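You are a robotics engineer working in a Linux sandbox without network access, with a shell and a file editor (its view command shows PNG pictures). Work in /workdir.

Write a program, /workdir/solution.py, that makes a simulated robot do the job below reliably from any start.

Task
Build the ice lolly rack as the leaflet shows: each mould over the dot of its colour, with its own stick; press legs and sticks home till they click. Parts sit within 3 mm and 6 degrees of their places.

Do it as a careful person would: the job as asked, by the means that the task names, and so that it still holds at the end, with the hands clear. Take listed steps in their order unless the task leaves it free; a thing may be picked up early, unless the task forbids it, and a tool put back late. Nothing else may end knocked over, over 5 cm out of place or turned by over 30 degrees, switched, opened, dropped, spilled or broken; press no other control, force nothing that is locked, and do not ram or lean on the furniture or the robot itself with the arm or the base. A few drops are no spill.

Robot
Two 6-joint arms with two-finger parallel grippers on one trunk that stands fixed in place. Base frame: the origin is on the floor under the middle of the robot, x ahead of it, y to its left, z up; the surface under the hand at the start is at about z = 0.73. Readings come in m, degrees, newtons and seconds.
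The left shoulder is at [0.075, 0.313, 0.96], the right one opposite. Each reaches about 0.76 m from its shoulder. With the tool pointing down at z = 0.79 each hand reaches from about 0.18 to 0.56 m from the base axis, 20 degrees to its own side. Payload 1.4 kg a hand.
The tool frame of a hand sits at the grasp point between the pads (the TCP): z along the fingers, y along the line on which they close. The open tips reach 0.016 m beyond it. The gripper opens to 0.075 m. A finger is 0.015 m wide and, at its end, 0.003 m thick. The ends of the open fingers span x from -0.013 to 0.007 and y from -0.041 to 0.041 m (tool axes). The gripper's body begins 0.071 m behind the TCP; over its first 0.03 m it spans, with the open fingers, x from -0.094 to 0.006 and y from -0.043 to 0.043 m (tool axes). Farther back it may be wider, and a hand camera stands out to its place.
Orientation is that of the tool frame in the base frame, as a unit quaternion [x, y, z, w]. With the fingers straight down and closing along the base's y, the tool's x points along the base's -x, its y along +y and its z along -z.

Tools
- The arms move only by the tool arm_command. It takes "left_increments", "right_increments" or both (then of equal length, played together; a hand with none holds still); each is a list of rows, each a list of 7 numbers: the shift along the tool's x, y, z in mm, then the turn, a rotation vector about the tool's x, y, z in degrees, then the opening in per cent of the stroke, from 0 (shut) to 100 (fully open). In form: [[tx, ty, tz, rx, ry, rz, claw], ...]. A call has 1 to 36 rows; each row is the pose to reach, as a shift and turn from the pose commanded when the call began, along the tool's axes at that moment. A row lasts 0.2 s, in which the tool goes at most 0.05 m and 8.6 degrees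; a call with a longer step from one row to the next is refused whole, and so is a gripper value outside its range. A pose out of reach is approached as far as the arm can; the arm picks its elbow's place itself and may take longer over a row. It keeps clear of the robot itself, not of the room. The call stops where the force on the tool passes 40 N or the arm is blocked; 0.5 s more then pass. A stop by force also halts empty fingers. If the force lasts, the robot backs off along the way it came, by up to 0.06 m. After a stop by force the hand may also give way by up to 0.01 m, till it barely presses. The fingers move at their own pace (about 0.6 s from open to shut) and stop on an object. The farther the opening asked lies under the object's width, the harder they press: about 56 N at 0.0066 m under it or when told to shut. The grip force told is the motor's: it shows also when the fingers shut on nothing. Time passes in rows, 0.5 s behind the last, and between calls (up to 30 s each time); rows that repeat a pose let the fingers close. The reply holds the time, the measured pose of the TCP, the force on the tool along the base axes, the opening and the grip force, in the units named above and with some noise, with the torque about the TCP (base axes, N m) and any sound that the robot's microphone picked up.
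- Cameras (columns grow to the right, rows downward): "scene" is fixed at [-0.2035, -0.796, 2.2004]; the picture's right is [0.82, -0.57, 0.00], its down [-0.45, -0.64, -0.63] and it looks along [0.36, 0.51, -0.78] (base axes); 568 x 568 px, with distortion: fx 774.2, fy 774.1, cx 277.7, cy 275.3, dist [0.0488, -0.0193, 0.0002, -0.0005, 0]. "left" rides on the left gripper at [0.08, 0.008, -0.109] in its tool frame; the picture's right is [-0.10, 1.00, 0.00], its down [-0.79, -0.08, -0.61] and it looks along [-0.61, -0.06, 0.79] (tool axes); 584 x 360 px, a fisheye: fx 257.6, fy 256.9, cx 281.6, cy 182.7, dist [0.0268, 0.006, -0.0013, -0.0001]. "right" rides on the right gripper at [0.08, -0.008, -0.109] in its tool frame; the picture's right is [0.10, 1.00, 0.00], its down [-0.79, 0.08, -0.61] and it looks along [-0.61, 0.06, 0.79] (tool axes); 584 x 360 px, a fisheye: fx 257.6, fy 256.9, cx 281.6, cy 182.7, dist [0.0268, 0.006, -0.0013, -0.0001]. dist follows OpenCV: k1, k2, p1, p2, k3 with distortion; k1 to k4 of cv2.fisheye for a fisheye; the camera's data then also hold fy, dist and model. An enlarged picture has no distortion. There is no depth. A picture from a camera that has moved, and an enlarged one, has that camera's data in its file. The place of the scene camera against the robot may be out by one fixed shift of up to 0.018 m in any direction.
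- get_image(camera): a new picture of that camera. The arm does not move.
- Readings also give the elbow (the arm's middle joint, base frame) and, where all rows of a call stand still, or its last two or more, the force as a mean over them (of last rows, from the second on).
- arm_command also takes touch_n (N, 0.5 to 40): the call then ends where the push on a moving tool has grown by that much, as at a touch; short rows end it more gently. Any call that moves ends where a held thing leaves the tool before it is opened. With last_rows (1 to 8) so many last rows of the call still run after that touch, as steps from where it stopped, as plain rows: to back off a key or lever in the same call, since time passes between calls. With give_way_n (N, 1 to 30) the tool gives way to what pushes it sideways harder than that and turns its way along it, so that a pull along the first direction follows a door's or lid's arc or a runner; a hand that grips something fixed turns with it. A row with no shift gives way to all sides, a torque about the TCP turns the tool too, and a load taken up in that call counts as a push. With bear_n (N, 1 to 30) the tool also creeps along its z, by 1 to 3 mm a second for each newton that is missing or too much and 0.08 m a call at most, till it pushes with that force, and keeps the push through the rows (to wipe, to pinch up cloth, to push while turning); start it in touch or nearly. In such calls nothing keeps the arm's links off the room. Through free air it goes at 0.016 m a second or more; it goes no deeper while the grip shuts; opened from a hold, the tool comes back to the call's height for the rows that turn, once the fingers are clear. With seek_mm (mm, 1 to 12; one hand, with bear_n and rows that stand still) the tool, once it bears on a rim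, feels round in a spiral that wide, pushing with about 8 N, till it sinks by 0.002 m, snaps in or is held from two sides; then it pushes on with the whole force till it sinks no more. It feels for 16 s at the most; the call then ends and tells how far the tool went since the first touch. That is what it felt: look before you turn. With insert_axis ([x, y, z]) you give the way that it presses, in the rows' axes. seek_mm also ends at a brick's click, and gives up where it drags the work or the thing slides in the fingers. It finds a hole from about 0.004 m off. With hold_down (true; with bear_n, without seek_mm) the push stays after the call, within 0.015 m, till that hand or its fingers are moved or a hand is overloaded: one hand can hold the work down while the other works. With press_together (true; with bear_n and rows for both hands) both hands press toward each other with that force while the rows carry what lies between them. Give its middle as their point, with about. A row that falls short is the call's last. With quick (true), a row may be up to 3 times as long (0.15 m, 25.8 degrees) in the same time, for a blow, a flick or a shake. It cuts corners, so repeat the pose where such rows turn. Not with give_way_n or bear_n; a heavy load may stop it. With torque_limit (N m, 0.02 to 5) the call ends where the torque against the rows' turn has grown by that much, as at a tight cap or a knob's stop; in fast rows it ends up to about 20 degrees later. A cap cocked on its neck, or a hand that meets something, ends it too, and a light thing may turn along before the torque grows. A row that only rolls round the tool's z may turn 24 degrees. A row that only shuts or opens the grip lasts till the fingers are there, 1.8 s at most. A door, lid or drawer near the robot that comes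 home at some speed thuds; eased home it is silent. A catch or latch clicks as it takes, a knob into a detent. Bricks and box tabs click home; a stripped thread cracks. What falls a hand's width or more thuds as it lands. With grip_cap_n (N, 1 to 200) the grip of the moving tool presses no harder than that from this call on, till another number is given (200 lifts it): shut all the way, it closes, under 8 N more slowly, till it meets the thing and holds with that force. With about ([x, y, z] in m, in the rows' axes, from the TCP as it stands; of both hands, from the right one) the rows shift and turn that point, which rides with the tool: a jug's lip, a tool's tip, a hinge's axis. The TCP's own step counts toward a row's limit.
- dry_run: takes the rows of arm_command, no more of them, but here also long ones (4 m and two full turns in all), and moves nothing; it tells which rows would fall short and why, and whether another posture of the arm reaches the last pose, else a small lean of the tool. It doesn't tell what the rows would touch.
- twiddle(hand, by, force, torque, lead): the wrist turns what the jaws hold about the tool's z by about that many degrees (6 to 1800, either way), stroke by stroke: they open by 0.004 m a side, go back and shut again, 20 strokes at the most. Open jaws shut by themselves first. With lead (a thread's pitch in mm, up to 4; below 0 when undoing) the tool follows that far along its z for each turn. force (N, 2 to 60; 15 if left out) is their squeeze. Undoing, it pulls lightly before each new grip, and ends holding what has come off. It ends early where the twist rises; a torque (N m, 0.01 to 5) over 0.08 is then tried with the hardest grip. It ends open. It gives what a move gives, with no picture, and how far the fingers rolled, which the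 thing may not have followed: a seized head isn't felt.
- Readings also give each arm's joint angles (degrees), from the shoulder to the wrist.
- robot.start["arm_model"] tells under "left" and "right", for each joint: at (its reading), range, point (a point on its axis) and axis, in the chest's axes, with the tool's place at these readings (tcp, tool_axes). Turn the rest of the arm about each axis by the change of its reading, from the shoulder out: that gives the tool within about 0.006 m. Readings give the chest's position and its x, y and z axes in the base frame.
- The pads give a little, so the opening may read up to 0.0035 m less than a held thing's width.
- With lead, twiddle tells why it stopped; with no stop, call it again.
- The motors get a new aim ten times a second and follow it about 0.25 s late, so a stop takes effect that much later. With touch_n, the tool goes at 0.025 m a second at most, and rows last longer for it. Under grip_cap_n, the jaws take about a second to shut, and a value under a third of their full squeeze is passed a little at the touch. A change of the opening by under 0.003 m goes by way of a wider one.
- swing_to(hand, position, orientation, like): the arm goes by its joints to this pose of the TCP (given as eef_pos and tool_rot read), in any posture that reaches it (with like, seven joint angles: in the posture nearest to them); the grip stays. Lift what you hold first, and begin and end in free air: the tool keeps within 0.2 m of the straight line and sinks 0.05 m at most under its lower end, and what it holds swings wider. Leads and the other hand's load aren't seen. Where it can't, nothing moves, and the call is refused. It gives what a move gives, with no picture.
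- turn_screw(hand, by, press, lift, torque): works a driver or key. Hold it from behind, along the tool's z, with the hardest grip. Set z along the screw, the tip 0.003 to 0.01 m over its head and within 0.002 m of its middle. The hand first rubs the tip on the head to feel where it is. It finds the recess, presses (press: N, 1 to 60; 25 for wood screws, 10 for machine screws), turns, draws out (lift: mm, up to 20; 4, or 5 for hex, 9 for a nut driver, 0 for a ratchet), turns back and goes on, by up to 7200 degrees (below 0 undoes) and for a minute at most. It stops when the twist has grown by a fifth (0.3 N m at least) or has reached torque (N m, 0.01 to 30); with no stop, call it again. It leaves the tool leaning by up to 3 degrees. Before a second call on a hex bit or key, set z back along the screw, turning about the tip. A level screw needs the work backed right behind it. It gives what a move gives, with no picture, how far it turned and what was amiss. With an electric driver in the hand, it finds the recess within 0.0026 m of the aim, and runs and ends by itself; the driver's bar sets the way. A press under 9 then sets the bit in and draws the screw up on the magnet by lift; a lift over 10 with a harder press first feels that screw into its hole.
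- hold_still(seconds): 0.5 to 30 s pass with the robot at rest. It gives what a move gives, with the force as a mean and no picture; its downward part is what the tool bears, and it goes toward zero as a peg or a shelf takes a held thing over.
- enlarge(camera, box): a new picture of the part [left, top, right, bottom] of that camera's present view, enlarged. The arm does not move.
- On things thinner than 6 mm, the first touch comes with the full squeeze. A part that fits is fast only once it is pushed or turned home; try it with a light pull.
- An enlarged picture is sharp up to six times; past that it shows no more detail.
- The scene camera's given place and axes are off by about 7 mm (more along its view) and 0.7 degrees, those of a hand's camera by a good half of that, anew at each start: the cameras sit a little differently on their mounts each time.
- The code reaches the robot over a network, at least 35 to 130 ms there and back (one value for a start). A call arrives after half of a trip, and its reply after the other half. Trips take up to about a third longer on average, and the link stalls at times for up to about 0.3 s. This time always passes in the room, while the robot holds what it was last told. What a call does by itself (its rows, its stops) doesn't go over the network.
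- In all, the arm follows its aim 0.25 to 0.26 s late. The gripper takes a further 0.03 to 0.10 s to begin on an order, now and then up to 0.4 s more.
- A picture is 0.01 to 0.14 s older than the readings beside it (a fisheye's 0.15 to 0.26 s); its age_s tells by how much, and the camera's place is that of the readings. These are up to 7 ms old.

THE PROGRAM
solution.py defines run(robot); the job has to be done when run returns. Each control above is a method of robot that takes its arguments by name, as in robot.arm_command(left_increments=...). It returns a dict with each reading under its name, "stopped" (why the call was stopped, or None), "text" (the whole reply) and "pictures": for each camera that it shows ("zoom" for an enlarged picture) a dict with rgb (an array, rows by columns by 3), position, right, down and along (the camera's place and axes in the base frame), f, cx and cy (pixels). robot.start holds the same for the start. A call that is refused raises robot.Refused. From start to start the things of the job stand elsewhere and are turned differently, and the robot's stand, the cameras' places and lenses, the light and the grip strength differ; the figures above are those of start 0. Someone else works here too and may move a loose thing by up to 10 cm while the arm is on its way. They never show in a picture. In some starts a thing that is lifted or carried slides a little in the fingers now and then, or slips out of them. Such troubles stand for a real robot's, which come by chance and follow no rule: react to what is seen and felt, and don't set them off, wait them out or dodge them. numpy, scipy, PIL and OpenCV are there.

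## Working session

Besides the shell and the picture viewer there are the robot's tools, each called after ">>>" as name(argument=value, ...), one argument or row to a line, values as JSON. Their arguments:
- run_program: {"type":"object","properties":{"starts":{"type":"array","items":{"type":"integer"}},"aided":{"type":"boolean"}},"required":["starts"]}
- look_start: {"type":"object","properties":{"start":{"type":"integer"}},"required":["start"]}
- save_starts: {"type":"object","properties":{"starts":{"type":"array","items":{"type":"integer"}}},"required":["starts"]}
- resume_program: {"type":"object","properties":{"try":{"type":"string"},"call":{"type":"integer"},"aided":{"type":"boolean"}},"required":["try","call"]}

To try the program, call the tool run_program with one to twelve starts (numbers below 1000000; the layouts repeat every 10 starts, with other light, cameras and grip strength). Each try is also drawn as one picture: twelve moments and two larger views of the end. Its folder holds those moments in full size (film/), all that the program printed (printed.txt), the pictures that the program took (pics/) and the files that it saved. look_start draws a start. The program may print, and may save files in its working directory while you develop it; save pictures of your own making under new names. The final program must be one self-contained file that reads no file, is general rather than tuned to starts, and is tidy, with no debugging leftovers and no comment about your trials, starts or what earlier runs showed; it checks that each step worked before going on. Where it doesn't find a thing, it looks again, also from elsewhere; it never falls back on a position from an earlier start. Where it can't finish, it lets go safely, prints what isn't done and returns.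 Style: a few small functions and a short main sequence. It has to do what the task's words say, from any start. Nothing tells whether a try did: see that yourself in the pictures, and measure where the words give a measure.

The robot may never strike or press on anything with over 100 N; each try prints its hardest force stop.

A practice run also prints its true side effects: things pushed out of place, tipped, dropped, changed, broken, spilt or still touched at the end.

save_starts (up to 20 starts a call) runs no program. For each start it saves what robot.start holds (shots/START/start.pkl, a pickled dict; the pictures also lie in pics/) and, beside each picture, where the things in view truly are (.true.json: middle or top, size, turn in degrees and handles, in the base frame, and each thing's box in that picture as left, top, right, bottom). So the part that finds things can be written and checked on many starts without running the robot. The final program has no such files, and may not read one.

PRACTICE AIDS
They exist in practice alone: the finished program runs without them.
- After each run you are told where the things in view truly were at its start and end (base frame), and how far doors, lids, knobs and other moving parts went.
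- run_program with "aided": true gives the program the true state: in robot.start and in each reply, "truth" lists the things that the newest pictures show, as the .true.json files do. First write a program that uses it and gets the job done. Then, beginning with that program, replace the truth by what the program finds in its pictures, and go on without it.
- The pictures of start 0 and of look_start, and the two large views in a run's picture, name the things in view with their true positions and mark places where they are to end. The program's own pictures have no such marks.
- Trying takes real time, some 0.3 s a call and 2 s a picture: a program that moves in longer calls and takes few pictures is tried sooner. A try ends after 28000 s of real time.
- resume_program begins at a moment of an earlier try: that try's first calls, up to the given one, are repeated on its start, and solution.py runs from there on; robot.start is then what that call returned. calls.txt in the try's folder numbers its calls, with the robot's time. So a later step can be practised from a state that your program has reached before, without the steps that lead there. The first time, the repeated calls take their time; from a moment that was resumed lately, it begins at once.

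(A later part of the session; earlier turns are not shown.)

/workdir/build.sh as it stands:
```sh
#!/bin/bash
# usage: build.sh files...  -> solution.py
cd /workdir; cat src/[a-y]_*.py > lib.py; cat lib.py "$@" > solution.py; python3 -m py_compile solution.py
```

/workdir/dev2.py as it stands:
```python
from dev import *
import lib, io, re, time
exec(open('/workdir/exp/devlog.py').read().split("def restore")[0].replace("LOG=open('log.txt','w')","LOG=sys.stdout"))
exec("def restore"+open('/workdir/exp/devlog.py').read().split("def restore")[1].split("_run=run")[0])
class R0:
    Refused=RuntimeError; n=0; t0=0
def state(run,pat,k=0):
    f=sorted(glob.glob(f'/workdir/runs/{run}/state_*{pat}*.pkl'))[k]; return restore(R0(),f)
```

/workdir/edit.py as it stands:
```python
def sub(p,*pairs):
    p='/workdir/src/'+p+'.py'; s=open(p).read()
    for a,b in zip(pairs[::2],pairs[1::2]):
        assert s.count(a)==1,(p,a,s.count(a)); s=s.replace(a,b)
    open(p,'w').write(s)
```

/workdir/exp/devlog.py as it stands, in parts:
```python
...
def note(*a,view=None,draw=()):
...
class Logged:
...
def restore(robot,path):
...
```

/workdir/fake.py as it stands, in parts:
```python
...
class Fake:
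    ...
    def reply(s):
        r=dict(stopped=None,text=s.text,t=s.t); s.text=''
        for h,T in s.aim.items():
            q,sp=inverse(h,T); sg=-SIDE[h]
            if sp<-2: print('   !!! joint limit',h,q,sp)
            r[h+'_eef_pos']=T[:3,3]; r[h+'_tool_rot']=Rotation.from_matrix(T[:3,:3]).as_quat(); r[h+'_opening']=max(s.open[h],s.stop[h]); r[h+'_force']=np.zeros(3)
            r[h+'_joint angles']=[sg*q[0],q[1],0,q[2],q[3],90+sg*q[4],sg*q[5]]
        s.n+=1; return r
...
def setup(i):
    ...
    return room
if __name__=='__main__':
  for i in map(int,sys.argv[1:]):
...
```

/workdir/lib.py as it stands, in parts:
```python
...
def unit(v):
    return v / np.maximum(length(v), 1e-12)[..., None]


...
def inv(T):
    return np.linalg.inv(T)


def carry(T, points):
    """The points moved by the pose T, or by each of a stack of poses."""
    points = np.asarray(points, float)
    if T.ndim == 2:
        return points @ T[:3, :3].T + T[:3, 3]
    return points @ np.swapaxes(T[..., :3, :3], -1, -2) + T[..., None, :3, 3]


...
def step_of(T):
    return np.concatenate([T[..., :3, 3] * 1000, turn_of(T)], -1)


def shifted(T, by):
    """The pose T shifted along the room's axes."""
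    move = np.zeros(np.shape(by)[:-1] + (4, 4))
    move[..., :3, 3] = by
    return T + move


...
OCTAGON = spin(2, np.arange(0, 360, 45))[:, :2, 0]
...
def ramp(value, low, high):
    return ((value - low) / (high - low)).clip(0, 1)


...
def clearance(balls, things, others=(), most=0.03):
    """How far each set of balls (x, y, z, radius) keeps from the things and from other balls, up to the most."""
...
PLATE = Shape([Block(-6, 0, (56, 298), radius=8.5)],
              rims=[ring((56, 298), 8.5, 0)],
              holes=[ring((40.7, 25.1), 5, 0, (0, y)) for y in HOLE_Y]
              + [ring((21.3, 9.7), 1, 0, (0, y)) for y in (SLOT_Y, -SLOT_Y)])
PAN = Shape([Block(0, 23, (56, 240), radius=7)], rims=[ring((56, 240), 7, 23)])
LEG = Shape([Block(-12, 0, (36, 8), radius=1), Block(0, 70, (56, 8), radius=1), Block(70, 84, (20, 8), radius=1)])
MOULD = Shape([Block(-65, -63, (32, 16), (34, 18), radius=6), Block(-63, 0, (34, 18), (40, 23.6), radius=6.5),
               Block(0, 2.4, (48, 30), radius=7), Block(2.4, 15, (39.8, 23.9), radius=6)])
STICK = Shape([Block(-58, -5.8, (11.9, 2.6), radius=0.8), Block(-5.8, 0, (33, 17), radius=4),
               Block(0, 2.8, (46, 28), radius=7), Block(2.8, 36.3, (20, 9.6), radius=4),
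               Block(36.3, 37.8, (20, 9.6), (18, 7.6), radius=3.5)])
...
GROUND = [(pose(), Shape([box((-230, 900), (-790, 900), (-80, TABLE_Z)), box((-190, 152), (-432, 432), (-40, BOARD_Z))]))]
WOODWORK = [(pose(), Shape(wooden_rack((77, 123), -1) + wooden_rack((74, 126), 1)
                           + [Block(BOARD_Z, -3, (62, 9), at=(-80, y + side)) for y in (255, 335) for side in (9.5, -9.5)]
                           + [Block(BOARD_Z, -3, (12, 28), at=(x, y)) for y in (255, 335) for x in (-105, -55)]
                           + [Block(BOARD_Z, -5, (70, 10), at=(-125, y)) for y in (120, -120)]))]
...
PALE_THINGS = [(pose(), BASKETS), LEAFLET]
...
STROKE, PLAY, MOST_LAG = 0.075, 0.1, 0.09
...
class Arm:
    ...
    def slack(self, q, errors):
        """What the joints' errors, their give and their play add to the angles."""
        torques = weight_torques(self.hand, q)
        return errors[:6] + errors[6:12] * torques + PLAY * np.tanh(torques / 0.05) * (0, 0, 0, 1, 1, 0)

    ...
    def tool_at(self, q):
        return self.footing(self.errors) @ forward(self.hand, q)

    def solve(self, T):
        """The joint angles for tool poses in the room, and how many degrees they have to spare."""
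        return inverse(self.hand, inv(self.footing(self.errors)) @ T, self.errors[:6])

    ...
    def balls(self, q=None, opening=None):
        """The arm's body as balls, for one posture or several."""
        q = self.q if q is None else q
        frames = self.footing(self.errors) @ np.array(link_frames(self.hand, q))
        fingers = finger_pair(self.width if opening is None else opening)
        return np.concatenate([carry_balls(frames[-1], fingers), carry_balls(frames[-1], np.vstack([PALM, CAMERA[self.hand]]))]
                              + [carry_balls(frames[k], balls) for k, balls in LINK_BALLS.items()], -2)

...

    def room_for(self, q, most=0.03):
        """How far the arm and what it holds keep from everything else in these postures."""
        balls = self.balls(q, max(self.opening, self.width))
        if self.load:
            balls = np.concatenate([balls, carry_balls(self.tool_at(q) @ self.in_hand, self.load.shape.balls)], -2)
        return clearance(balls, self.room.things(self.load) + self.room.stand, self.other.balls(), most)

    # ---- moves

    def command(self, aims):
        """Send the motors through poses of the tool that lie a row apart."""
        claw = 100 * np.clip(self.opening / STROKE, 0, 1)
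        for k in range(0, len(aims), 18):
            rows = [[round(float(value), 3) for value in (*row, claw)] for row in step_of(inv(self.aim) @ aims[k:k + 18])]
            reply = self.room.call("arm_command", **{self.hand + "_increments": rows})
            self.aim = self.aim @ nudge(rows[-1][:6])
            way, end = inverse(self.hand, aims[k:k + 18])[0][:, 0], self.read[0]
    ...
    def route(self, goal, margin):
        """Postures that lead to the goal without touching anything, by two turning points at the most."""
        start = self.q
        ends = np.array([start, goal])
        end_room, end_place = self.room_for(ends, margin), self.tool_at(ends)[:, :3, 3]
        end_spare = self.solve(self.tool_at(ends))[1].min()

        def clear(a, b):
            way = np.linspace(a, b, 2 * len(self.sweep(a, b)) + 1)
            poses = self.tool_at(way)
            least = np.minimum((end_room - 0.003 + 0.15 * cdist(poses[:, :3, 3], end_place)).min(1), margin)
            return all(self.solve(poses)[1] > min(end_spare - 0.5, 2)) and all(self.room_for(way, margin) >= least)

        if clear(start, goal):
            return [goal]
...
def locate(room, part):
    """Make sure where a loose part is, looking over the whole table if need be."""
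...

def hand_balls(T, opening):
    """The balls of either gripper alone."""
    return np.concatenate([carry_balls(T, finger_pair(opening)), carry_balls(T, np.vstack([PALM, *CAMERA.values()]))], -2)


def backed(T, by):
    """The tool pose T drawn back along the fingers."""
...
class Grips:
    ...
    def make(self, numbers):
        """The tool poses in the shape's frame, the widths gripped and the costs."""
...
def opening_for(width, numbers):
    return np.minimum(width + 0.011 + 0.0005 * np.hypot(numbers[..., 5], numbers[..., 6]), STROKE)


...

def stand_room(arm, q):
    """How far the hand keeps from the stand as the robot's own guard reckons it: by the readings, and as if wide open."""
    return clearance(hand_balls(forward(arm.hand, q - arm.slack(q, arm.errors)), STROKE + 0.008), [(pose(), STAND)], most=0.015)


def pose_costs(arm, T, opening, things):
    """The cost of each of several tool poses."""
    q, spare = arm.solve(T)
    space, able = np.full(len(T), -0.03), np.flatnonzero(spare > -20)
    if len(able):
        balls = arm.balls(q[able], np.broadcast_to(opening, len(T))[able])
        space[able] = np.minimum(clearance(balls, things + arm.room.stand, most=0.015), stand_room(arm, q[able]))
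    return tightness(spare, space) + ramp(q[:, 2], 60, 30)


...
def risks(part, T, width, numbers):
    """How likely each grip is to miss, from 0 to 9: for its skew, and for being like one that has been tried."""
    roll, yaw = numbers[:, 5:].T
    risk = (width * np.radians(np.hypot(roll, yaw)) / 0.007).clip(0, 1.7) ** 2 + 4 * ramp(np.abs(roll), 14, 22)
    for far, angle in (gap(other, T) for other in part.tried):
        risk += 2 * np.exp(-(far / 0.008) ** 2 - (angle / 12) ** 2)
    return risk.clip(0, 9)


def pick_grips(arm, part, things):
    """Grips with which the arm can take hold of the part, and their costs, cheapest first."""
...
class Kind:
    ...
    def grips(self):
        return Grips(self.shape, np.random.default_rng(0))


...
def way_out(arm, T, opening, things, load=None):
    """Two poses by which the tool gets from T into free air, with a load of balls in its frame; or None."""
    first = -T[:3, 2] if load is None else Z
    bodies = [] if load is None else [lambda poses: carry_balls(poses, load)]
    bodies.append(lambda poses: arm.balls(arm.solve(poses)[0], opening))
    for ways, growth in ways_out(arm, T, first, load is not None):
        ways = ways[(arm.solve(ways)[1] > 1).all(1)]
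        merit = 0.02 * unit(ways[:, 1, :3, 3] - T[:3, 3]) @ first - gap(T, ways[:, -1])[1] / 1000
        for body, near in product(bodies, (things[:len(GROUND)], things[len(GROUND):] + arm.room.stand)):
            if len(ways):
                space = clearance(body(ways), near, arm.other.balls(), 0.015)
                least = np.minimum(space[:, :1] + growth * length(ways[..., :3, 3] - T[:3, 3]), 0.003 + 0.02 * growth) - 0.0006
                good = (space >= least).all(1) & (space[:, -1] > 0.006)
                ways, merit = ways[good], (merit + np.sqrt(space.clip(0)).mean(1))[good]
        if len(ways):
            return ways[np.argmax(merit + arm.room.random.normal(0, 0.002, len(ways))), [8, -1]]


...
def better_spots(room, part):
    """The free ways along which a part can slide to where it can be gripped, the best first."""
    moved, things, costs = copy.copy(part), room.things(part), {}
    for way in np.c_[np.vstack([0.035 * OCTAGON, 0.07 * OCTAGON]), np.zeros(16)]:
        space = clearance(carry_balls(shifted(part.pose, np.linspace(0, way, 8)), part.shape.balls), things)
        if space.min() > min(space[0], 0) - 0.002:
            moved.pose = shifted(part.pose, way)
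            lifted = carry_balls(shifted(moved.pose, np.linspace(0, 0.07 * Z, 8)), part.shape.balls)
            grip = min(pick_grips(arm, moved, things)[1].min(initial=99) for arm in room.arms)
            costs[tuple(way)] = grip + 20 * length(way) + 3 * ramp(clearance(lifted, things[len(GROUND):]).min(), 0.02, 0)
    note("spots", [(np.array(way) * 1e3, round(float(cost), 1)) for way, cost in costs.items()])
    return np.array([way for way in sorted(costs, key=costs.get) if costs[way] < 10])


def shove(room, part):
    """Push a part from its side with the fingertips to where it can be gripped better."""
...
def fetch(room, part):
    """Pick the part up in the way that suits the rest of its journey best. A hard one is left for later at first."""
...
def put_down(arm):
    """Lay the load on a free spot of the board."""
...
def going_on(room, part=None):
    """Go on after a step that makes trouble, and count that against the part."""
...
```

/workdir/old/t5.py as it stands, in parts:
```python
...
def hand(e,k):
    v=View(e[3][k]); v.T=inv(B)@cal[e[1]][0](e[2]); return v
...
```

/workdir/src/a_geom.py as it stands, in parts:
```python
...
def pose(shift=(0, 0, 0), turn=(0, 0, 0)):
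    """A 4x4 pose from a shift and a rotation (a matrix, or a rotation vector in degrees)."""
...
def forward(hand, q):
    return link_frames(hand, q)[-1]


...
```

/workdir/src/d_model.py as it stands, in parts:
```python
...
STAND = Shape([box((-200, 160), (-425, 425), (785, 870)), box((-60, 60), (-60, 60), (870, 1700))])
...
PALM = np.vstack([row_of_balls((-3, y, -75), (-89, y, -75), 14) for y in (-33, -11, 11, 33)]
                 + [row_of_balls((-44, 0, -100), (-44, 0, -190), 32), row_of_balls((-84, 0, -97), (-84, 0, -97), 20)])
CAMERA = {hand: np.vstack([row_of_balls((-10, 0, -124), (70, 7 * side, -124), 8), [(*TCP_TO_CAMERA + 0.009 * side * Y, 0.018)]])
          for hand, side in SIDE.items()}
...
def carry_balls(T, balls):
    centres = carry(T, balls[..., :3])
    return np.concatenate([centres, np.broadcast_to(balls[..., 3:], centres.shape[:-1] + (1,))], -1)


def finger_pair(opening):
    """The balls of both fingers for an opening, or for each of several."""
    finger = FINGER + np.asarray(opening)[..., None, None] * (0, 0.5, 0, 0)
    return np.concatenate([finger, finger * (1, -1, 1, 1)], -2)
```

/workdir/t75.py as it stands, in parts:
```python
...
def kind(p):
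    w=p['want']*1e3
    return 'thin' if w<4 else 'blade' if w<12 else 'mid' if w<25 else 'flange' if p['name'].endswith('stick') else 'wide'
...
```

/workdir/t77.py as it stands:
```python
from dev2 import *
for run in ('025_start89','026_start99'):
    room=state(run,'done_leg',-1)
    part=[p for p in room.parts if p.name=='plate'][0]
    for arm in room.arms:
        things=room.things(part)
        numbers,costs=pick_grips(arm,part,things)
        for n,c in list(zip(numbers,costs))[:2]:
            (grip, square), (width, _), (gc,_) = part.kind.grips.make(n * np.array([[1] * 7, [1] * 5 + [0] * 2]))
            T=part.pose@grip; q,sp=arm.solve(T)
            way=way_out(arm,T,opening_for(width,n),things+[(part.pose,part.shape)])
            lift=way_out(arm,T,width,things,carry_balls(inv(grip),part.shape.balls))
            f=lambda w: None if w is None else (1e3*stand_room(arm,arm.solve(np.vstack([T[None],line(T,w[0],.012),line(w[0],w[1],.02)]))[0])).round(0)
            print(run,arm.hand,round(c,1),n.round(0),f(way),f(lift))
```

```bash
cd /workdir; cat > /tmp/ed3.py <<'E'
from edit import sub
sub('i_plan','''def stand_room(arm, q):
    """How far the hand keeps from the stand as the robot's own guard reckons it: by the readings, and as if wide open."""
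    return clearance(hand_balls(forward(arm.hand, q - arm.slack(q, arm.errors)), STROKE + 0.008), [(pose(), STAND)], most=0.015)


''','',
'''        space[able] = np.minimum(clearance(balls, things + arm.room.stand, most=0.015), stand_room(arm, q[able]))
''','''        space[able] = np.minimum(clearance(balls, things + arm.room.stand, most=0.015), arm.guard_room(q[able]) - 0.001)
''',
'''def hand_balls(T, opening):
    """The balls of either gripper alone."""
    return np.concatenate([carry_balls(T, finger_pair(opening)), carry_balls(T, np.vstack([PALM, *CAMERA.values()]))], -2)


''','')
open('/workdir/src/d_model.py','a').write('''

def hand_balls(T, opening):
    """The balls of either gripper alone."""
    return np.concatenate([carry_balls(T, finger_pair(opening)), carry_balls(T, np.vstack([PALM, *CAMERA.values()]))], -2)
''')
sub('f_arm','''    # ---- moves
''','''    def guard_room(self, q):
        """How far the hand keeps from the stand as the robot's own guard reckons it: by the readings, and as if wide open."""
        read = forward(self.hand, q - self.slack(q, self.errors))
        return clearance(hand_balls(read, STROKE + 0.008), [(pose(), STAND)], most=0.02)

    def spare(self, T):
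        """What tool poses have to spare: degrees to the joints' ends, or mm to the robot's guard."""
        q, spare = self.solve(T)
        if (spare > 0).any():
            spare[spare > 0] = np.minimum(spare[spare > 0], 1000 * self.guard_room(q[spare > 0]))
        return spare

    # ---- moves
''',
'''        end_spare = self.solve(self.tool_at(ends))[1].min()
''','''        end_spare = self.spare(self.tool_at(ends)).min()
''',
'''all(self.solve(poses)[1] > min(end_spare - 0.5, 2))''','''all(self.spare(poses) > min(end_spare - 0.5, 2))''')
sub('k_moves','''        ways = ways[(arm.solve(ways)[1] > 1).all(1)]
''','''        spare = arm.spare(ways)
        ways = ways[(spare > np.minimum(spare[:, :1] - 0.3, 1.5)).all(1)]
''')
E
PYTHONPATH=. python3 /tmp/ed3.py; ./build.sh; sed -i 's/stand_room(arm,/arm.guard_room(/' t77.py; OMP_NUM_THREADS=1 python3 t77.py; sed -n 95,175p src/a_geom.py
```

```text
025_start89 left 2.9 [  1.   1.  20.  -2. 233.   8.  -2.] [ 4.  6.  8. 10. 11. 11.] [4. 4. 5. 5. 5. 5.]
025_start89 left 2.9 [  1.   1.  21.  -3. 230.   7.  -1.] [ 3.  5.  7.  9. 11. 14.] [3. 3. 4. 4. 4. 5.]
025_start89 right 2.6 [  1.   0. -19.  -2. 150.  -7.   0.] [ 4.  4.  5.  5.  5.  6. 11. 19. 20.] [4. 4. 5. 5. 5. 9.]
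025_start89 right 2.8 [  1.   1. -47.  -3. 153.   5.  -4.] [ 7.  9. 10. 11. 13. 15.] [7. 7. 8. 8. 8. 8.]
026_start99 left 2.5 [  1.   1.  -5.  -1. 207.   7.  -3.] [ 4.  5.  7.  9.  9. 12.] [ 4.  4.  4.  4.  4. 10.]
026_start99 left 2.5 [  1.   1.   2.  -1. 218.   7.  -4.] [ 4.  6.  8. 10. 12. 14.] [4. 4. 4. 5. 5. 8.]
026_start99 right 2.6 [  1.   0. -17.  -0. 145.  -7.   0.] [ 5.  7.  9. 11. 13. 15.] [ 5.  6.  7.  8.  9. 10. 11. 15. 20. 20. 20.]
026_start99 right 2.6 [  1.   0. -15.  -2. 136.  -7.  -1.] [ 4.  6.  8.  9. 10. 10.] [4. 4. 5. 5. 5. 6.]
# ---------------------------------------------------------------- the arms

SIDE = {"left": 1, "right": -1}
SHOULDER = {hand: np.array([0.06, 0.3 * side, 0.96]) for hand, side in SIDE.items()}
JOINT_MIN = np.array([-148, -88, 2, -88, -88, -118.0])
JOINT_MAX = np.array([148, 118, 160, 88, 88, 118.0])
UPPER_ARM, FOREARM, WRIST = 0.264, np.array([0.245, 0, 0.06]), 0.074
WRIST_TO_TCP, TCP_TO_CAMERA = np.array([0.044, 0, 0.1663]), np.array([0.088, 0, -0.121])
LINK_WEIGHTS = [(0, (0, 0, 0)), (1.4, (0, 0, 0.13)), (1.0, (0.12, 0, 0.05)), (0.45, (0.02, 0, -0.05)),
                (0.35, (0, 0, -0.02)), (0.8, (0.01, 0, 0.08))]
JOINT_AXES = (Z, Y, Y, Y, -X, Z)
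JOINT_GIVE = np.degrees(1 / np.array([80, 80, 80, 10, 10, 10]))
POINTING_DOWN = np.diag([-1.0, 1, -1, 1])


def joints_of(hand, reply):
    """The six joint angles, with the same signs for both arms."""
    a, s = reply[hand + "_joint angles"], -SIDE[hand]
    return np.array([s * a[0], a[1], a[3], a[4], s * (a[5] - 90), s * a[6]])


def link_frames(hand, q):
    """The frames of the six joints and of the tool."""
    q = np.asarray(q, float)
    f1 = pose(SHOULDER[hand]) @ spin(2, q[..., 0])
    f2 = f1 @ pose((0.02, 0, 0)) @ spin(1, q[..., 1])
    f3 = f2 @ pose((0, 0, UPPER_ARM)) @ spin(1, q[..., 2] - 90)
    f4 = f3 @ pose(FOREARM) @ spin(1, q[..., 3] - 90)
    f5 = f4 @ pose((0, 0, -WRIST)) @ spin(0, -q[..., 4])
    f6 = f5 @ POINTING_DOWN @ spin(2, q[..., 5])
    return f1, f2, f3, f4, f5, f6, f6 @ pose(WRIST_TO_TCP)


def forward(hand, q):
    return link_frames(hand, q)[-1]


def inverse(hand, T, offsets=np.zeros(6)):
    """The joint angles for tool poses, and the degrees they keep from their ends (under 0: no reach)."""
    w = T[..., :3, 3] - T[..., :3, :3] @ WRIST_TO_TCP - SHOULDER[hand]
    q1 = np.degrees(np.arctan2(w[..., 1], w[..., 0]))
    M = spin(2, -q1) @ T
    q5 = -np.degrees(np.arcsin(np.clip(M[..., 1, 2], -1, 1)))
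    pitch = np.arctan2(-M[..., 0, 2], -M[..., 2, 2])
    N = POINTING_DOWN @ spin(0, q5) @ spin(1, -np.degrees(pitch)) @ M
    q6 = np.degrees(np.arctan2(N[..., 1, 0], N[..., 0, 0]))
    r = np.hypot(w[..., 0], w[..., 1]) - 0.02 + WRIST * np.sin(pitch)
    h = w[..., 2] + WRIST * np.cos(pitch)
    fore = np.linalg.norm(FOREARM)
    c = (r * r + h * h - UPPER_ARM ** 2 - fore ** 2) / (2 * UPPER_ARM * fore)
    bend = np.arccos(np.clip(c, -1, 1))
    q2 = np.degrees(np.arctan2(r, h) - np.arctan2(fore * np.sin(bend), UPPER_ARM + fore * np.cos(bend)))
    q3 = np.degrees(bend + np.arctan2(FOREARM[2], FOREARM[0]))
    q4 = (np.degrees(pitch) - q2 - q3) % 360 - 180
    q = np.stack([q1, q2, q3, q4, q5, q6], -1)
    camera = (spin(1, -q2) @ pose((-0.02, 0, 0)) @ spin(2, -q1) @ shifted(T, -SHOULDER[hand]) @ (*TCP_TO_CAMERA, 1))[..., :3]
    from_upper_arm = length(camera - camera.clip((0, 0, -0.07), (0, 0, UPPER_ARM)))
    spare = np.min([np.minimum(q - offsets.clip(-1) - JOINT_MIN, JOINT_MAX - q + offsets.clip(None, 1)).min(-1),
                    np.degrees(bend) - offsets[2] - 8, (from_upper_arm - 0.07) / 0.003], 0)
    return q, np.where(c < 1, spare, -10 - 100 * (c - 1))


def tool_of(hand, reply):
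    return pose(reply[hand + "_eef_pos"], Rotation.from_quat(reply[hand + "_tool_rot"]).as_matrix())


def push_torques(hand, q, point, force):
    """The joint torques with which a point in the tool's frame pushes with a force."""
    frames = link_frames(hand, q)
    at = frames[-1][..., :3, :3] @ point + frames[-1][..., :3, 3]
    return np.stack([(np.cross(at - F[..., :3, 3], force) * (F[..., :3, :3] @ axis)).sum(-1)
                     for F, axis in zip(frames, JOINT_AXES)], -1)


def weight_torques(hand, q):
    """The torque of the arm's own weight on each joint."""
    frames, torques, mass, moment = link_frames(hand, q), [], 0, 0
    for F, axis, (kg, middle) in list(zip(frames, JOINT_AXES, LINK_WEIGHTS))[::-1]:
        mass, moment = mass + kg, moment + kg * (F[..., :3, :3] @ middle + F[..., :3, 3])
        torques.append((np.cross(moment - mass * F[..., :3, 3], -9.81 * Z) * (F[..., :3, :3] @ axis)).sum(-1))
    return np.stack(torques[::-1], -1)
```

```bash
cd /workdir; ls runs | grep 024; (OMP_NUM_THREADS=1 python3 fake.py 9 8 3 5 7 > /tmp/f1.txt 2>&1 &) ; OMP_NUM_THREADS=1 timeout 570 python3 fake.py 1 0 2 4 6 > /tmp/f2.txt 2>&1; grep -hE "LAYOUT|END|TROUBLE|Error|shove" /tmp/f1.txt /tmp/f2.txt | cut -c1-150
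```

```text
024_start70
024_start71
024_start72
024_start73
024_start74
024_start75
024_start76
024_start77
024_start78
024_start79
LAYOUT 9
END 9 [] calls 738 pics 132 t 1125 cpu 89
LAYOUT 8
#218 t333 c31 TROUBLE neither hand can get at the orange mould
#682 t1043 c99 TROUBLE neither hand can get at the blue stick
END 8 [] calls 799 pics 142 t 1226 cpu 112
LAYOUT 3
#217 t323 c22 TROUBLE neither hand can get at the orange mould
END 3 [] calls 800 pics 141 t 1216 cpu 118
LAYOUT 5
END 5 [] calls 740 pics 130 t 1138 cpu 105
LAYOUT 7
END 7 [] calls 758 pics 133 t 1156 cpu 103
LAYOUT 1
#324 t499 c37 TROUBLE neither hand can get at the blue mould
#369 t566 c50 TROUBLE neither hand can get at the blue mould
#496 t763 c66 TROUBLE neither hand can get at the orange stick
END 1 [] calls 802 pics 138 t 1274 cpu 105
LAYOUT 0
#450 t678 c66 TROUBLE neither hand can get at the orange stick
#654 t1005 c100 TROUBLE neither hand can get at the orange stick
END 0 [] calls 734 pics 133 t 1124 cpu 108
LAYOUT 2
#516 t773 c70 TROUBLE neither hand can get at the yellow stick
#523 t782 c72 TROUBLE neither hand can get at the green stick
END 2 [] calls 769 pics 137 t 1168 cpu 103
LAYOUT 4
END 4 [] calls 765 pics 135 t 1153 cpu 106
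LAYOUT 6
END 6 [] calls 776 pics 136 t 1194 cpu 113
```

```bash
cd /workdir; cat /tmp/f1.txt /tmp/f2.txt | awk '/LAYOUT/{L=$2} /=====/{n=$5" "$6" "$7} / try /{ if ($6>4.2 || $0 ~ /0.005$/) {$1="";$2="";$3="";$4=""; print "L" L, n, $0}} /spots/{print substr($0,1,200)}' | cut -c1-130 | awk '{k=$1 $2 $3 $4; c[k]++; if(c[k]<=2) print}'; grep -A12 "===== orange stick" /tmp/f2.txt | grep -A30 "#4[45]" | cut -c1-120 | grep -E "=====|try|TROUBLE" | head -20
```

```text
L9 green stick 0     right 5.825 [ 1. 0. 3.25 19.47 238.65 -2.37 -0.28] 0
L8 purple mould 0     left 5.021 [ 0. 1. -15. 13. 162.09 0. 0. ] 0
L8 orange mould 1     left 8.748 [ 0. 0. 7.57 -61.16 25.35 18.35 -19.91] 0
L8 orange mould 1     left 9.05 [ 1. 1. 0.36 -66.26 331.01 -12.04 16.12] 0
L8 red stick 0     right 4.39 [ 1. 1. 0.8 -48.82 121.8 -0.93 -16.65] 0
L8 blue stick 1     right 5.703 [ 1. 0. 0.6 -33.81 310.95 -15.75 0.81] 0
L3 orange mould 1     left 5.557 [ 1. 1. 6.42 -58.05 265.84 8.14 -5.76] 0
L3 orange mould 1     left 5.689 [ 1. 0. 2.6 2.51 255.32 -7.34 -1.13] 0
L5 purple stick 0     left 4.875 [ 1. 0. 8.6 4.25 234.24 3.98 -0.68] 0
L7 purple stick 0     right 4.361 [ 1. 1. 0.39 -20.77 315.88 10. 6.15] 0
L1 blue mould 1     left 5.295 [ 1. 1. 4.7 -17.76 317.75 -3.43 -5.49] 0
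L1 blue mould 1     left 6.548 [ 1. 1. 8.73 -0.34 322.29 -2.43 2.36] 0
L1 blue mould 2     left 5.409 [ 1. 1. 5.98 -17.26 318.78 -4.04 -6.05] 0
L1 red stick 0     right 4.687 [ 1. 1. 0.87 -36.85 308.53 -8.74 9.78] 0
L1 orange stick 1     right 8.174 [ 1. 0. 7.41 2.21 223.39 7.79 10.44] 0
L0 orange stick 2     right 6.748 [ 1. 0. 3.3 28.73 243.43 -13.74 -7.69] 0
L2 yellow stick 1     right 6.96 [ 1. 0. -4.47 6.69 51.87 -12.54 -3.28] 0
L2 green stick 1     right 4.347 [ 1. 1. -0.16 -47.4 63.44 -0.3 -6.96] 0
L2 green stick 1     right 5.099 [ 1. 1. 2.31 -21.54 59.2 4.48 -0.73] 0
L6 blue mould 0     left 5.259 [ 1. 1. 8.21 -53.17 295.61 8.17 -3.3 ] 0
#441 t663 c63 ===== orange stick 0
#450 t678 c66 TROUBLE neither hand can get at the orange stick
#450 t678 c66 ===== yellow stick 0
#456 t687 c72 try left 2.053 [  0.     0.    -5.17  37.08 162.05  11.85  -4.83] 0
#491 t746 c73 ===== green stick 0
#500 t762 c76 try right 2.537 [  1.     1.     2.57  20.23 263.41   9.97  -1.16] 0
#528 t803 c76 ===== blue stick 0
#535 t814 c83 try right 2.986 [  0.     1.    -2.17 -23.9  318.05  -1.53  -5.1 ] 0
#646 t992 c97 ===== orange stick 1
#654 t1005 c100 TROUBLE neither hand can get at the orange stick
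#654 t1005 c100 ===== orange stick 2
#660 t1012 c104 try right 6.748 [  1.     0.     3.3   28.73 243.43 -13.74  -7.69] 0
#1 t0 c0 ===== pan 0
#7 t7 c3 try right 2.107 [  1.     1.     7.79  25.37 151.67  -2.15  -3.24] 0
#38 t49 c3 ===== leg 0
#46 t63 c7 try left 0.4257 [  1.     0.     0.    31.   174.86   0.     0.  ] 0
#80 t108 c8 ===== leg 0
#449 t671 c60 ===== orange stick 0
#457 t684 c66 try right 3.232 [  1.     0.    -4.57 -27.58 252.21  -3.6    1.73] 0
#507 t754 c68 ===== yellow stick 0
```

```bash
cd /workdir; cat exp/e8.py; ls runs/026_start98/state_* | head -12; ls runs/026_start91/state_* | head -3; ls runs | tail -5
cat > t78.py <<'E'
from dev2 import *
import fake
for L,name in ((8,'orange mould'),(8,'purple mould'),(1,'orange stick'),(1,'blue mould'),(3,'orange mould'),(0,'orange stick')):
    room=fake.setup(L); part=[p for p in room.parts if p.name==name][0]
    print('---',L,name,step_of(part.pose))
    try: shove(room,part)
    except Trouble as t: print(t)
E
OMP_NUM_THREADS=1 python3 t78.py 2>&1 | sed 's/array//g; s/  */ /g' | cut -c1-420
```

```text
def check(arm,part):
    for v in close_views(arm,carry(part.pose,part.shape.balls[:,:3]),1,part):
        T,s,_=fit(part.shape,part.look,part.pose,[v],[3,3,5,3,3,3],.006,arm.room.things(part)); note('after',s,step_of(inv(part.pose)@T),view=v,draw=[(T,part.shape)])
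def do(room,part):
    note('=====',part.name)
    arm=next((a for a in room.arms if a.load is part),None)
    if arm is None:
        inspect(room.arms[int(part.pose[1,3]<0)],part); note('inspected',part.score,step_of(part.pose))
        arm=fetch(room,part); dump(room,'held '+part.name)
    arm=ready_hand(arm); put_in(arm); check(arm,part); dump(room,'done '+part.name)
def run(robot):
    room=restore(Logged(robot),'/workdir/runs/013_start7/state_0143_surveyed.pkl')
    try:
        for part in room.parts[1:7]:
            if not part.done: do(room,part)
    except Exception: traceback.print_exc()
runs/026_start98/state_0145_surveyed.pkl
runs/026_start98/state_0162_held_pan.pkl
runs/026_start98/state_0170_above_pan.pkl
runs/026_start98/state_0184_done_pan.pkl
runs/026_start98/state_0205_held_leg.pkl
runs/026_start98/state_0212_above_leg.pkl
runs/026_start98/state_0234_done_leg.pkl
runs/026_start98/state_0254_held_leg.pkl
runs/026_start98/state_0262_above_leg.pkl
runs/026_start98/state_0279_done_leg.pkl
runs/026_start98/state_0302_held_plate.pkl
runs/026_start98/state_0319_above_plate.pkl
runs/026_start91/state_0145_surveyed.pkl
runs/026_start91/state_0166_held_pan.pkl
runs/026_start91/state_0177_above_pan.pkl
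026_start97
026_start98
026_start99
027_start4
027_start9
--- 8 orange mould [257.36 464.4 -12.18 70.62 89.09 72.23]
#1 t0 c23 spots [(([35., 0., 0.]), 5.6), (([24.75, 24.75, 0. ]), 8.3), (([-35., 0., 0.]), 17.2), (([-24.75, -24.75, 0. ]), 1.7), (([ -0., -35., 0.]), 2.8), (([ 24.75, -24.75, 0. ]), 5.7), (([70., 0., 0.]), 5.4), (([49.5, 49.5, 0. ]), 8.4), (([-49.5, -49.5, 0. ]), 3.2), (([ -0., -70., 0.]), 2.9), (([ 49.5, -49.5, 0. ]), 6.5)]
--- 8 purple mould [100.34 385.33 47.94 -1.08 -4.36 -56.28]
#1 t0 c55 spots [(([35., 0., 0.]), 4.9), (([24.75, 24.75, 0. ]), 4.5), (([ 0., 35., 0.]), 4.6), (([-24.75, 24.75, 0. ]), 4.4), (([-35., 0., 0.]), 4.5), (([-24.75, -24.75, 0. ]), 4.3), (([ -0., -35., 0.]), 4.6), (([ 24.75, -24.75, 0. ]), 4.4), (([70., 0., 0.]), 2.5), (([49.5, 49.5, 0. ]), 3.6), (([ 0., 70., 0.]), 4.7), (([-49.5, 49.5, 0. ]), 4.7), (([-70., 0., 0.]), 2.0), (([-49.5, -49.5, 0. ]), 5.5), (([ -0., -70., 0
#8 t15 c55 shove left [70. 0. 0.] [ 65.74 384.07 23.01]
--- 1 orange stick [ 167.25 -405.92 -14.24 64.53 -55.99 -69.29]
#1 t0 c76 spots [(([35., 0., 0.]), 5.0), (([24.75, 24.75, 0. ]), 4.1), (([ 0., 35., 0.]), 6.5), (([ -0., -35., 0.]), 3.2), (([ 24.75, -24.75, 0. ]), 2.2), (([70., 0., 0.]), 3.8), (([49.5, 49.5, 0. ]), 3.7), (([ 0., 70., 0.]), 6.5), (([ -0., -70., 0.]), 2.1), (([ 49.5, -49.5, 0. ]), 2.7)]
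#6 t11 c76 shove right [ -0. -35. 0.] [ 177.09 -368.7 -16.16]
--- 1 blue mould [230.31 371.09 -16.08 78.02 43.24 45.74]
#1 t0 c93 spots [(([35., 0., 0.]), 4.8), (([24.75, 24.75, 0. ]), 7.2), (([ 0., 35., 0.]), 7.4), (([ 24.75, -24.75, 0. ]), 20.5), (([70., 0., 0.]), 18.9), (([49.5, 49.5, 0. ]), 21.8), (([ 0., 70., 0.]), 23.3), (([ 49.5, -49.5, 0. ]), 24.5)]
--- 3 orange mould [ 44.84 348.47 -4.1 84.93 -1.78 -6.82]
#1 t0 c125 spots [(([35., 0., 0.]), 8.3), (([24.75, 24.75, 0. ]), 4.9), (([ 0., 35., 0.]), 5.8), (([-24.75, 24.75, 0. ]), 1.4), (([-35., 0., 0.]), 1.5), (([-24.75, -24.75, 0. ]), 4.5), (([ -0., -35., 0.]), 6.4), (([ 24.75, -24.75, 0. ]), 5.1), (([70., 0., 0.]), 8.8), (([49.5, 49.5, 0. ]), 6.8), (([ 0., 70., 0.]), 6.3), (([-49.5, 49.5, 0. ]), 3.8), (([-70., 0., 0.]), 9.2), (([ -0., -70., 0.]), 7.2), (([ 49.5, -49.5, 0
#6 t13 c126 shove left [24.75 24.75 0. ] [ 4.76 330.83 -6.33]
--- 0 orange stick [ 186.71 -224.51 -14.98 57.99 -77.84 -74.08]
#1 t0 c140 spots [(([-24.75, -24.75, 0. ]), 4.6), (([ -0., -35., 0.]), 2.2), (([ 24.75, -24.75, 0. ]), 3.5), (([ -0., -70., 0.]), 2.3), (([ 49.5, -49.5, 0. ]), 3.3)]
```

```bash
cd /workdir; cat > /tmp/ed4.py <<'E'
from edit import sub
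sub('i_plan','''    risk = (width * np.radians(np.hypot(roll, yaw)) / 0.007).clip(0, 1.7) ** 2 + 4 * ramp(np.abs(roll), 14, 22)
''','''    risk = (width * np.radians(np.hypot(roll, yaw)) / 0.007).clip(0, 1.6) ** 2 + 4 * ramp(np.hypot(roll, 0.7 * yaw), 15, 23)
''')
sub('k_moves','''        space = clearance(carry_balls(shifted(part.pose, np.linspace(0, way, 8)), part.shape.balls), things)
        if space.min() > min(space[0], 0) - 0.002:
''','''        space = clearance(carry_balls(shifted(part.pose, np.linspace(0, way, 15)), part.shape.balls)[..., None, :], things)
        if (space > np.minimum(space[0], 0) - 0.004).all():
''')
E
PYTHONPATH=. python3 /tmp/ed4.py; ./build.sh; cat > t79.py <<'E'
from dev2 import *
import fake
def opts(run,name,top=4):
    room=state(run,'surveyed'); room.robot.start=room.reply
    room.robot=fake.Fake(room.robot.start,room); room.robot.held={}; room.reply=room.robot.reply(); fake.R=room
    part=[p for p in room.parts if p.name==name][0]
    for p in room.parts:
        if p.shape in (PAN,LEG,PLATE) or (p.shape is MOULD and (part.shape is STICK or p is not part and not(p.look=='purple'))): p.done=True; p.pose=p.goal
    part.failures=1; part.snags=0; seen=[]
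    def pu(arm,part,numbers,rub):
        if rub or len(seen)>=top: return False
        things=room.things(part)
        (grip, square), (width, _), _ = part.kind.grips.make(numbers * np.array([[1] * 7, [1] * 5 + [0] * 2]))
        T=part.pose@grip
        a=way_out(arm, T, opening_for(width,numbers), things + [(part.pose, part.shape)]); b=way_out(arm,T,width,things,carry_balls(inv(grip), part.shape.balls))
        seen.append('%s %.1f [%s] w%.0f%s%s'%(arm.hand[0],last[2],' '.join('%d'%round(x) for x in numbers),width*1e3,' NOIN'*(a is None),' NOLIFT'*(b is None))); return False
    def nt(*a,**k):
        nonlocal last; last=a
    last=None; lib.pick_up=pu; lib.note=nt
    try: fetch(room,part)
    except Trouble: pass
    print(run,name,' | '.join(seen),flush=True)
if __name__=='__main__':
  for a in sys.argv[1:]:
    L,name=a.split(':')
    for run in ('025_start8'+L,'026_start9'+L): opts(run,name.replace('_',' '))
E
(OMP_NUM_THREADS=1 python3 t79.py 8:orange_mould 8:purple_mould 8:blue_stick 3:orange_mould > /tmp/o1.txt 2>&1 &); OMP_NUM_THREADS=1 python3 t79.py 1:orange_stick 1:blue_stick 2:yellow_stick 0:orange_stick 1:blue_mould; sleep 5; cat /tmp/o1.txt
```

```text
025_start81 orange stick 
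026_start91 orange stick r 8.3 [1 0 11 3 222 9 7] w46
025_start81 blue stick r 3.7 [1 1 -4 14 130 0 0] w20 | r 4.0 [1 1 -5 30 128 7 -4] w20 | r 4.7 [1 1 -10 0 136 10 4] w46 | r 6.6 [1 1 -7 0 136 15 1] w46
026_start91 blue stick r 3.7 [1 1 -5 24 125 6 -7] w20 | r 4.5 [1 1 -9 2 131 0 0] w46 | r 13.1 [1 1 -10 1 131 1 2] w46
025_start82 yellow stick r 6.3 [1 1 10 2 312 -6 -4] w46 | r 7.9 [1 1 2 -48 314 -2 26] w10 NOIN | r 9.1 [1 1 6 -5 299 -13 10] w46
026_start92 yellow stick r 5.7 [1 1 7 4 309 -7 -1] w46 | r 7.8 [1 1 2 -56 318 1 25] w10 NOIN
025_start80 orange stick r 6.9 [1 0 5 25 241 -15 -6] w20
026_start90 orange stick r 7.5 [1 1 -5 -22 115 12 4] w10
025_start81 blue mould l 6.2 [1 1 12 -13 319 -1 -5] w38 | l 6.3 [1 1 9 -1 321 0 0] w48 NOIN NOLIFT
026_start91 blue mould l 5.9 [1 1 11 -14 318 -2 -2] w38
025_start88 orange mould l 11.0 [1 1 10 -1 319 -1 21] w48
026_start98 orange mould l 8.6 [0 0 8 -53 25 21 -4] w18 NOIN | l 9.6 [0 0 -3 -51 376 23 -14] w18 | l 9.6 [1 1 9 -9 342 -4 22] w38 | l 9.9 [0 0 12 -64 30 21 -12] w18 NOIN
025_start88 purple mould l 6.2 [1 1 -6 15 256 -1 0] w38 | l 6.3 [0 0 -7 14 224 0 1] w22 | l 6.3 [0 1 0 14 232 -2 -1] w22 | l 6.3 [1 1 2 15 243 0 0] w38
026_start98 purple mould l 5.1 [0 1 -10 14 157 -1 3] w22 | l 6.2 [1 0 10 14 106 -1 0] w38 | l 6.3 [0 1 12 13 144 0 4] w22 | l 6.3 [1 0 -1 14 108 0 0] w38
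025_start88 blue stick r 6.0 [1 0 -4 -34 306 -14 7] w10 | r 6.5 [1 1 1 -47 316 17 -4] w10 | r 6.9 [1 0 -1 -35 295 -19 4] w10 | r 7.2 [1 1 -2 -35 343 9 -24] w10
026_start98 blue stick r 5.9 [1 0 2 -31 306 -16 4] w10 | r 6.7 [1 0 -2 -34 295 -18 4] w10 | r 6.8 [1 1 -2 -49 318 18 -10] w10 | r 7.3 [1 1 6 2 338 13 -12] w46
```

```bash
cd /workdir; cat > /tmp/ed5.py <<'E'
from edit import sub
sub('i_plan','''    for scale in (1.5, 1.5, 1, 1, 0.6, 0.6, 0.3):
''','''    for scale in np.repeat((1.5, 1.5, 1, 1, 0.6, 0.6, 0.3), 5 if part.failures else 1):
''')
E
PYTHONPATH=. python3 /tmp/ed5.py; ./build.sh; sleep 1; cat /tmp/o1.txt | tail -2; time ( (OMP_NUM_THREADS=1 python3 t79.py 8:orange_mould 3:orange_mould 8:blue_stick > /tmp/o1.txt 2>&1 &); OMP_NUM_THREADS=1 python3 t79.py 1:orange_stick 2:yellow_stick 0:orange_stick 1:blue_mould; sleep 5; cat /tmp/o1.txt)
```

```text
026_start98 blue stick r 5.9 [1 0 2 -31 306 -16 4] w10 | r 6.7 [1 0 -2 -34 295 -18 4] w10 | r 6.8 [1 1 -2 -49 318 18 -10] w10 | r 7.3 [1 1 6 2 338 13 -12] w46
025_start83 orange mould l 5.3 [1 1 3 -60 266 7 -8] w34 NOLIFT | l 5.5 [1 0 0 -3 256 -8 2] w48 NOLIFT | l 5.5 [1 0 3 -21 252 -10 3] w38 NOLIFT | l 5.5 [1 0 5 -21 247 -11 1] w38 NOLIFT
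025_start81 orange stick r 7.6 [1 0 11 2 221 5 8] w46
026_start91 orange stick r 7.2 [1 0 11 0 221 7 3] w46
025_start82 yellow stick r 5.4 [1 1 9 3 309 -8 1] w46 | r 7.3 [1 1 1 -60 307 -4 21] w10 | r 7.9 [1 0 2 -56 279 15 15] w10 | r 9.2 [1 1 6 -5 296 -15 3] w46
026_start92 yellow stick r 5.4 [1 1 8 3 310 -9 -1] w46 | r 7.1 [1 1 6 20 308 -11 3] w20 | r 7.2 [1 1 0 -55 315 -1 23] w10 | r 8.5 [1 1 5 -3 296 -17 1] w46
025_start80 orange stick r 6.1 [1 0 4 28 242 -10 -8] w20
026_start90 orange stick r 5.7 [1 1 -4 -17 121 7 1] w10 | r 6.2 [1 1 -6 19 102 -1 0] w20
025_start81 blue mould l 4.8 [1 1 8 -14 319 -2 -5] w38 NOIN NOLIFT | l 6.0 [1 1 9 -1 321 -1 1] w48 NOIN NOLIFT
026_start91 blue mould l 4.8 [1 1 7 -12 319 -3 1] w38 NOIN NOLIFT | l 5.1 [1 1 9 -12 319 -3 -1] w38 NOIN NOLIFT
025_start88 orange mould l 9.8 [1 1 9 1 320 -1 21] w48
026_start98 orange mould l 7.5 [1 1 -3 -67 329 -11 7] w34 | l 8.4 [0 0 0 -49 381 21 -4] w18 NOIN | l 8.5 [0 0 9 -53 24 21 -6] w18 NOIN | l 8.5 [0 0 -7 -61 27 20 -4] w18 NOIN
025_start83 orange mould l 5.2 [1 1 3 -60 266 8 -7] w34 NOLIFT | l 5.3 [1 1 4 -61 264 7 -7] w34 NOIN NOLIFT | l 5.3 [1 0 -1 -3 255 -7 -1] w48 NOLIFT | l 5.4 [1 0 4 -34 239 -11 2] w36 NOIN NOLIFT
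026_start93 orange mould l 5.7 [1 1 6 -56 267 11 -6] w34 NOIN NOLIFT | l 6.0 [1 0 5 -42 237 -12 2] w36 NOLIFT | l 6.0 [1 0 4 -29 245 -12 3] w38 NOLIFT | l 6.1 [1 0 0 1 257 -10 -2] w48 NOLIFT
025_start88 blue stick r 5.1 [1 0 4 -25 318 -15 -2] w10 | r 5.5 [1 1 1 -18 343 8 -18] w10 | r 5.8 [1 0 1 -49 303 -16 5] w10 | r 6.1 [1 0 10 -21 328 -14 -1] w10
026_start98 blue stick r 5.1 [1 0 4 -25 317 -15 0] w10 | r 5.7 [1 1 -3 -24 342 9 -18] w10 | r 5.9 [1 0 10 -21 327 -14 -3] w10 | r 6.0 [1 0 2 -49 304 -16 6] w10
026_start93 orange mould l 6.3 [1 1 5 -51 272 8 -8] w36 NOLIFT | l 6.3 [1 0 5 -46 234 -12 3] w36 NOLIFT | l 6.3 [1 0 1 2 250 -10 2] w48 NOLIFT | l 6.4 [1 0 4 -12 247 -13 3] w40 NOLIFT
real	1m35.259s
user	1m24.829s
sys	0m0.772s
```

```bash
cd /workdir; cat > t80.py <<'E'
from t79 import *
def why(run,name,hand,numbers):
    room=state(run,'surveyed'); part=[p for p in room.parts if p.name==name][0]; arm=room.arms[hand]
    for p in room.parts:
        if p.shape in (PAN,LEG,PLATE) or (p.shape is MOULD and (part.shape is STICK or p is not part and not(p.look=='purple'))): p.done=True; p.pose=p.goal
    numbers=np.array(numbers,float); things=room.things(part)
    (grip, square), (width, _), _ = part.kind.grips.make(numbers * np.array([[1] * 7, [1] * 5 + [0] * 2]))
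    T=part.pose@grip; q,sp=arm.solve(T); op=opening_for(width,numbers)
    print(run,name,step_of(part.pose),'q',q,'spare',sp,'z',T[:3,2])
    B=arm.balls(q,op)
    for nm,th in [('ground',GROUND),('wood',WOODWORK),('pale',PALE_THINGS),('self',[(part.pose,part.shape)])]+[(p.name,[(p.pose,p.shape)]) for p in room.parts if p is not part and p.pose is not None]:
        c=clearance(B[:,None],th); 
        if c.min()<.02: print('   ',nm,'%.1f'%(c.min()*1e3),carry(inv(T),B[c.argmin(),:3])*1e3)
    for nm,way in (('back',-T[:3,2]),('up',Z),('backup',unit(Z-T[:3,2]))):
        Ts=shifted(T,np.array([0,.005,.012,.03,.06])[:,None]*way); q,sp=arm.solve(Ts)
        print('   ',nm,sp.round(1),(1e3*clearance(arm.balls(q,op),things[1:]+[(part.pose,part.shape)])).round(1),(1e3*clearance(carry_balls(Ts@inv(grip),part.shape.balls),things[1:])).round(1))
why('026_start91','blue mould',0,[1,1,7,-12,319,-3,1])
why('026_start91','blue mould',0,[1,1,11,-14,318,-2,-2])
why('026_start93','orange mould',0,[1,0,4,-29,245,-12,3])
why('026_start91','orange stick',1,[1,0,11,0,221,7,3])
E
OMP_NUM_THREADS=1 python3 t80.py
```

```text
026_start91 blue mould [229.91 368.95 -17.33  76.46  42.76  45.71] q [ 6.86 81.86 38.08 12.8  29.19 25.74] spare 16.297307636531837 z [ 0.71 -0.4  -0.58]
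    ground 4.4 [  88.    9. -121.]
    wood 3.9 [  12.86    2.   -124.  ]
    pale 2.5 [  88.    9. -121.]
    self 4.3 [ -2.75 -27.23  14.4 ]
    back [16.3 19.6 23.5 31.9 42.4] [  2.5  -0.   -4.2 -12.7 -19.6] [30.  30.  30.  27.6  3.6]
    up [16.3 16.5 16.8 16.9 15.7] [ 2.5  1.5  0.1 -3.5  8.1] [30. 30. 30. 30. 30.]
    backup [16.3 18.3 20.8 26.2 32.8] [ 2.5  0.5 -2.2 -9.4 -1.2] [30.  30.  30.  30.  17.8]
026_start91 blue mould [229.91 368.95 -17.33  76.46  42.76  45.71] q [ 7.29 83.68 32.58 18.18 29.97 23.88] spare 10.796266837672817 z [ 0.69 -0.41 -0.6 ]
    ground 10.5 [  88.    9. -121.]
    wood 4.4 [ -3. -33. -75.]
    pale 1.9 [  88.    9. -121.]
    self 5.2 [ -2.75 -27.14  14.4 ]
    back [10.8 14.7 19.1 28.  38.8] [  1.9  -0.7  -4.3 -13.7 -12.7] [30.  30.  30.  27.9  4.1]
    up [10.8 11.  11.2 11.   8.7] [ 1.9  0.9 -0.5 -3.9 12.8] [30. 30. 30. 30. 30.]
    backup [10.8 13.2 16.  21.8 28.6] [  1.9  -0.1  -2.9 -10.2   5.1] [30.  30.  30.  30.  18.5]
026_start93 orange mould [ 45.29 348.08  -3.27  84.82  -5.07  -4.37] q [ 11.38  63.43  59.15  64.04 -22.43 -72.88] spare 23.614258713211342 z [-0.16  0.35 -0.92]
    ground 2.1 [  5.32 -29.53  14.4 ]
    wood 2.1 [ -3.7  -38.54 -41.  ]
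    self 7.6 [  2.63 -29.53  14.4 ]
    back [23.6 22.7 21.3 17.7 11.1] [2.1 1.7 2.  1.8 1.8] [13.2 14.5 16.4  3.7 -3.3]
    up [23.6 22.9 21.8 18.9 13.5] [ 2.1  0.8  0.1 -3.3 -2.9] [13.2 13.2 13.2  5.4  4.8]
    backup [23.6 22.8 21.5 18.2 12.1] [ 2.1  1.2  1.1 -0.8 -2.9] [13.2 13.9 14.8  3.5 -0.1]
026_start91 orange stick [ 168.13 -407.14  -15.65   68.58  -53.02  -73.76] q [-17.27  81.87  28.6   34.96 -12.52 -12.11] spare 6.288950546703786 z [ 0.61  0.04 -0.79]
    ground 13.4 [  5.32 -32.34  14.4 ]
    wood 1.9 [ -3. -11. -75.]
    self 7.3 [  4.98 -32.67  11.5 ]
    back [ 6.3 10.3 14.8 23.3 33.2] [1.9 0.4 1.2 0.7 0.5] [10.   6.9  2.7 -1.3 -2.5]
    up [  6.3   5.9   5.2   2.3 -11.1] [ 1.9  3.3  8.2 18.2 30. ] [10.  10.  10.  10.   8.1]
    backup [ 6.3  8.4 10.8 15.6 20.8] [ 1.9  2.   5.  10.2 19.2] [10.   8.3  6.1  0.5 -3.3]
```

```bash
cd /workdir; cat > /tmp/ed6.py <<'E'
from edit import sub
sub('i_plan','''    for scale in np.repeat((1.5, 1.5, 1, 1, 0.6, 0.6, 0.3), 5 if part.failures else 1):
''','''    for scale in np.repeat((1.5, 1.5, 1, 1, 0.6, 0.6, 0.3), rounds):
''','def pick_grips(arm, part, things):','def pick_grips(arm, part, things, rounds=1):')
sub('k_moves','''        numbers, costs = pick_grips(arm, part, room.things(part))
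        able = np.flatnonzero(costs < (10 if part.failures else 2.5))
''','''        numbers, costs = pick_grips(arm, part, room.things(part), (1, 5)[part.failures % 2])
        able = np.flatnonzero(costs < (2.5, 6, 10)[min(part.failures, 2)])
''',
'''    if part.failures > (3 if options else 1):
''','''    if part.failures > (3 if options else 0):
''',
'''    """The free ways along which a part can slide to where it can be gripped, the best first."""
    moved, things, costs = copy.copy(part), room.things(part), {}
    for way in np.c_[np.vstack([0.035 * OCTAGON, 0.07 * OCTAGON]), np.zeros(16)]:
''','''    """The free ways along which a part can slide to where it can be gripped better, the best first."""
    moved, things, costs = copy.copy(part), room.things(part), {}
    for way in np.c_[np.vstack([(0, 0), 0.035 * OCTAGON, 0.07 * OCTAGON]), np.zeros(17)]:
''',
'''    return np.array([way for way in sorted(costs, key=costs.get) if costs[way] < 10])
''','''    most = min(costs.pop((0, 0, 0)) + part.failures - 3, 10)
    return np.array([way for way in sorted(costs, key=costs.get) if costs[way] < most])
''')
E
PYTHONPATH=. python3 /tmp/ed6.py; cat > exp/e12.py <<'E'
def run(robot):
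    room=restore(Logged(robot),'/workdir/runs/026_start91/state_0145_surveyed.pkl')
    try:
        for name,times in (('orange stick',1),('yellow stick',1),('red mould',1),('green mould',1)):
            part=[p for p in room.parts if p.name==name][0]
            note('=====',name,step_of(part.pose)); locate(room,part); note('at',step_of(part.pose)); part.failures=1 if name=='orange stick' else 8
            with going_on(room):
                shove(room,part); note('expected',step_of(part.pose))
                locate(room,part); note('at',step_of(part.pose),[round(float(pick_grips(a,part,room.things(part))[1].min(initial=99)),1) for a in room.arms])
                if name=='orange stick':
                    arm=fetch(room,part); put_down(arm)
    except Exception: traceback.print_exc(file=LOG); LOG.flush()
E
./build.sh exp/devlog.py exp/e12.py
```

```text
(no output)
```

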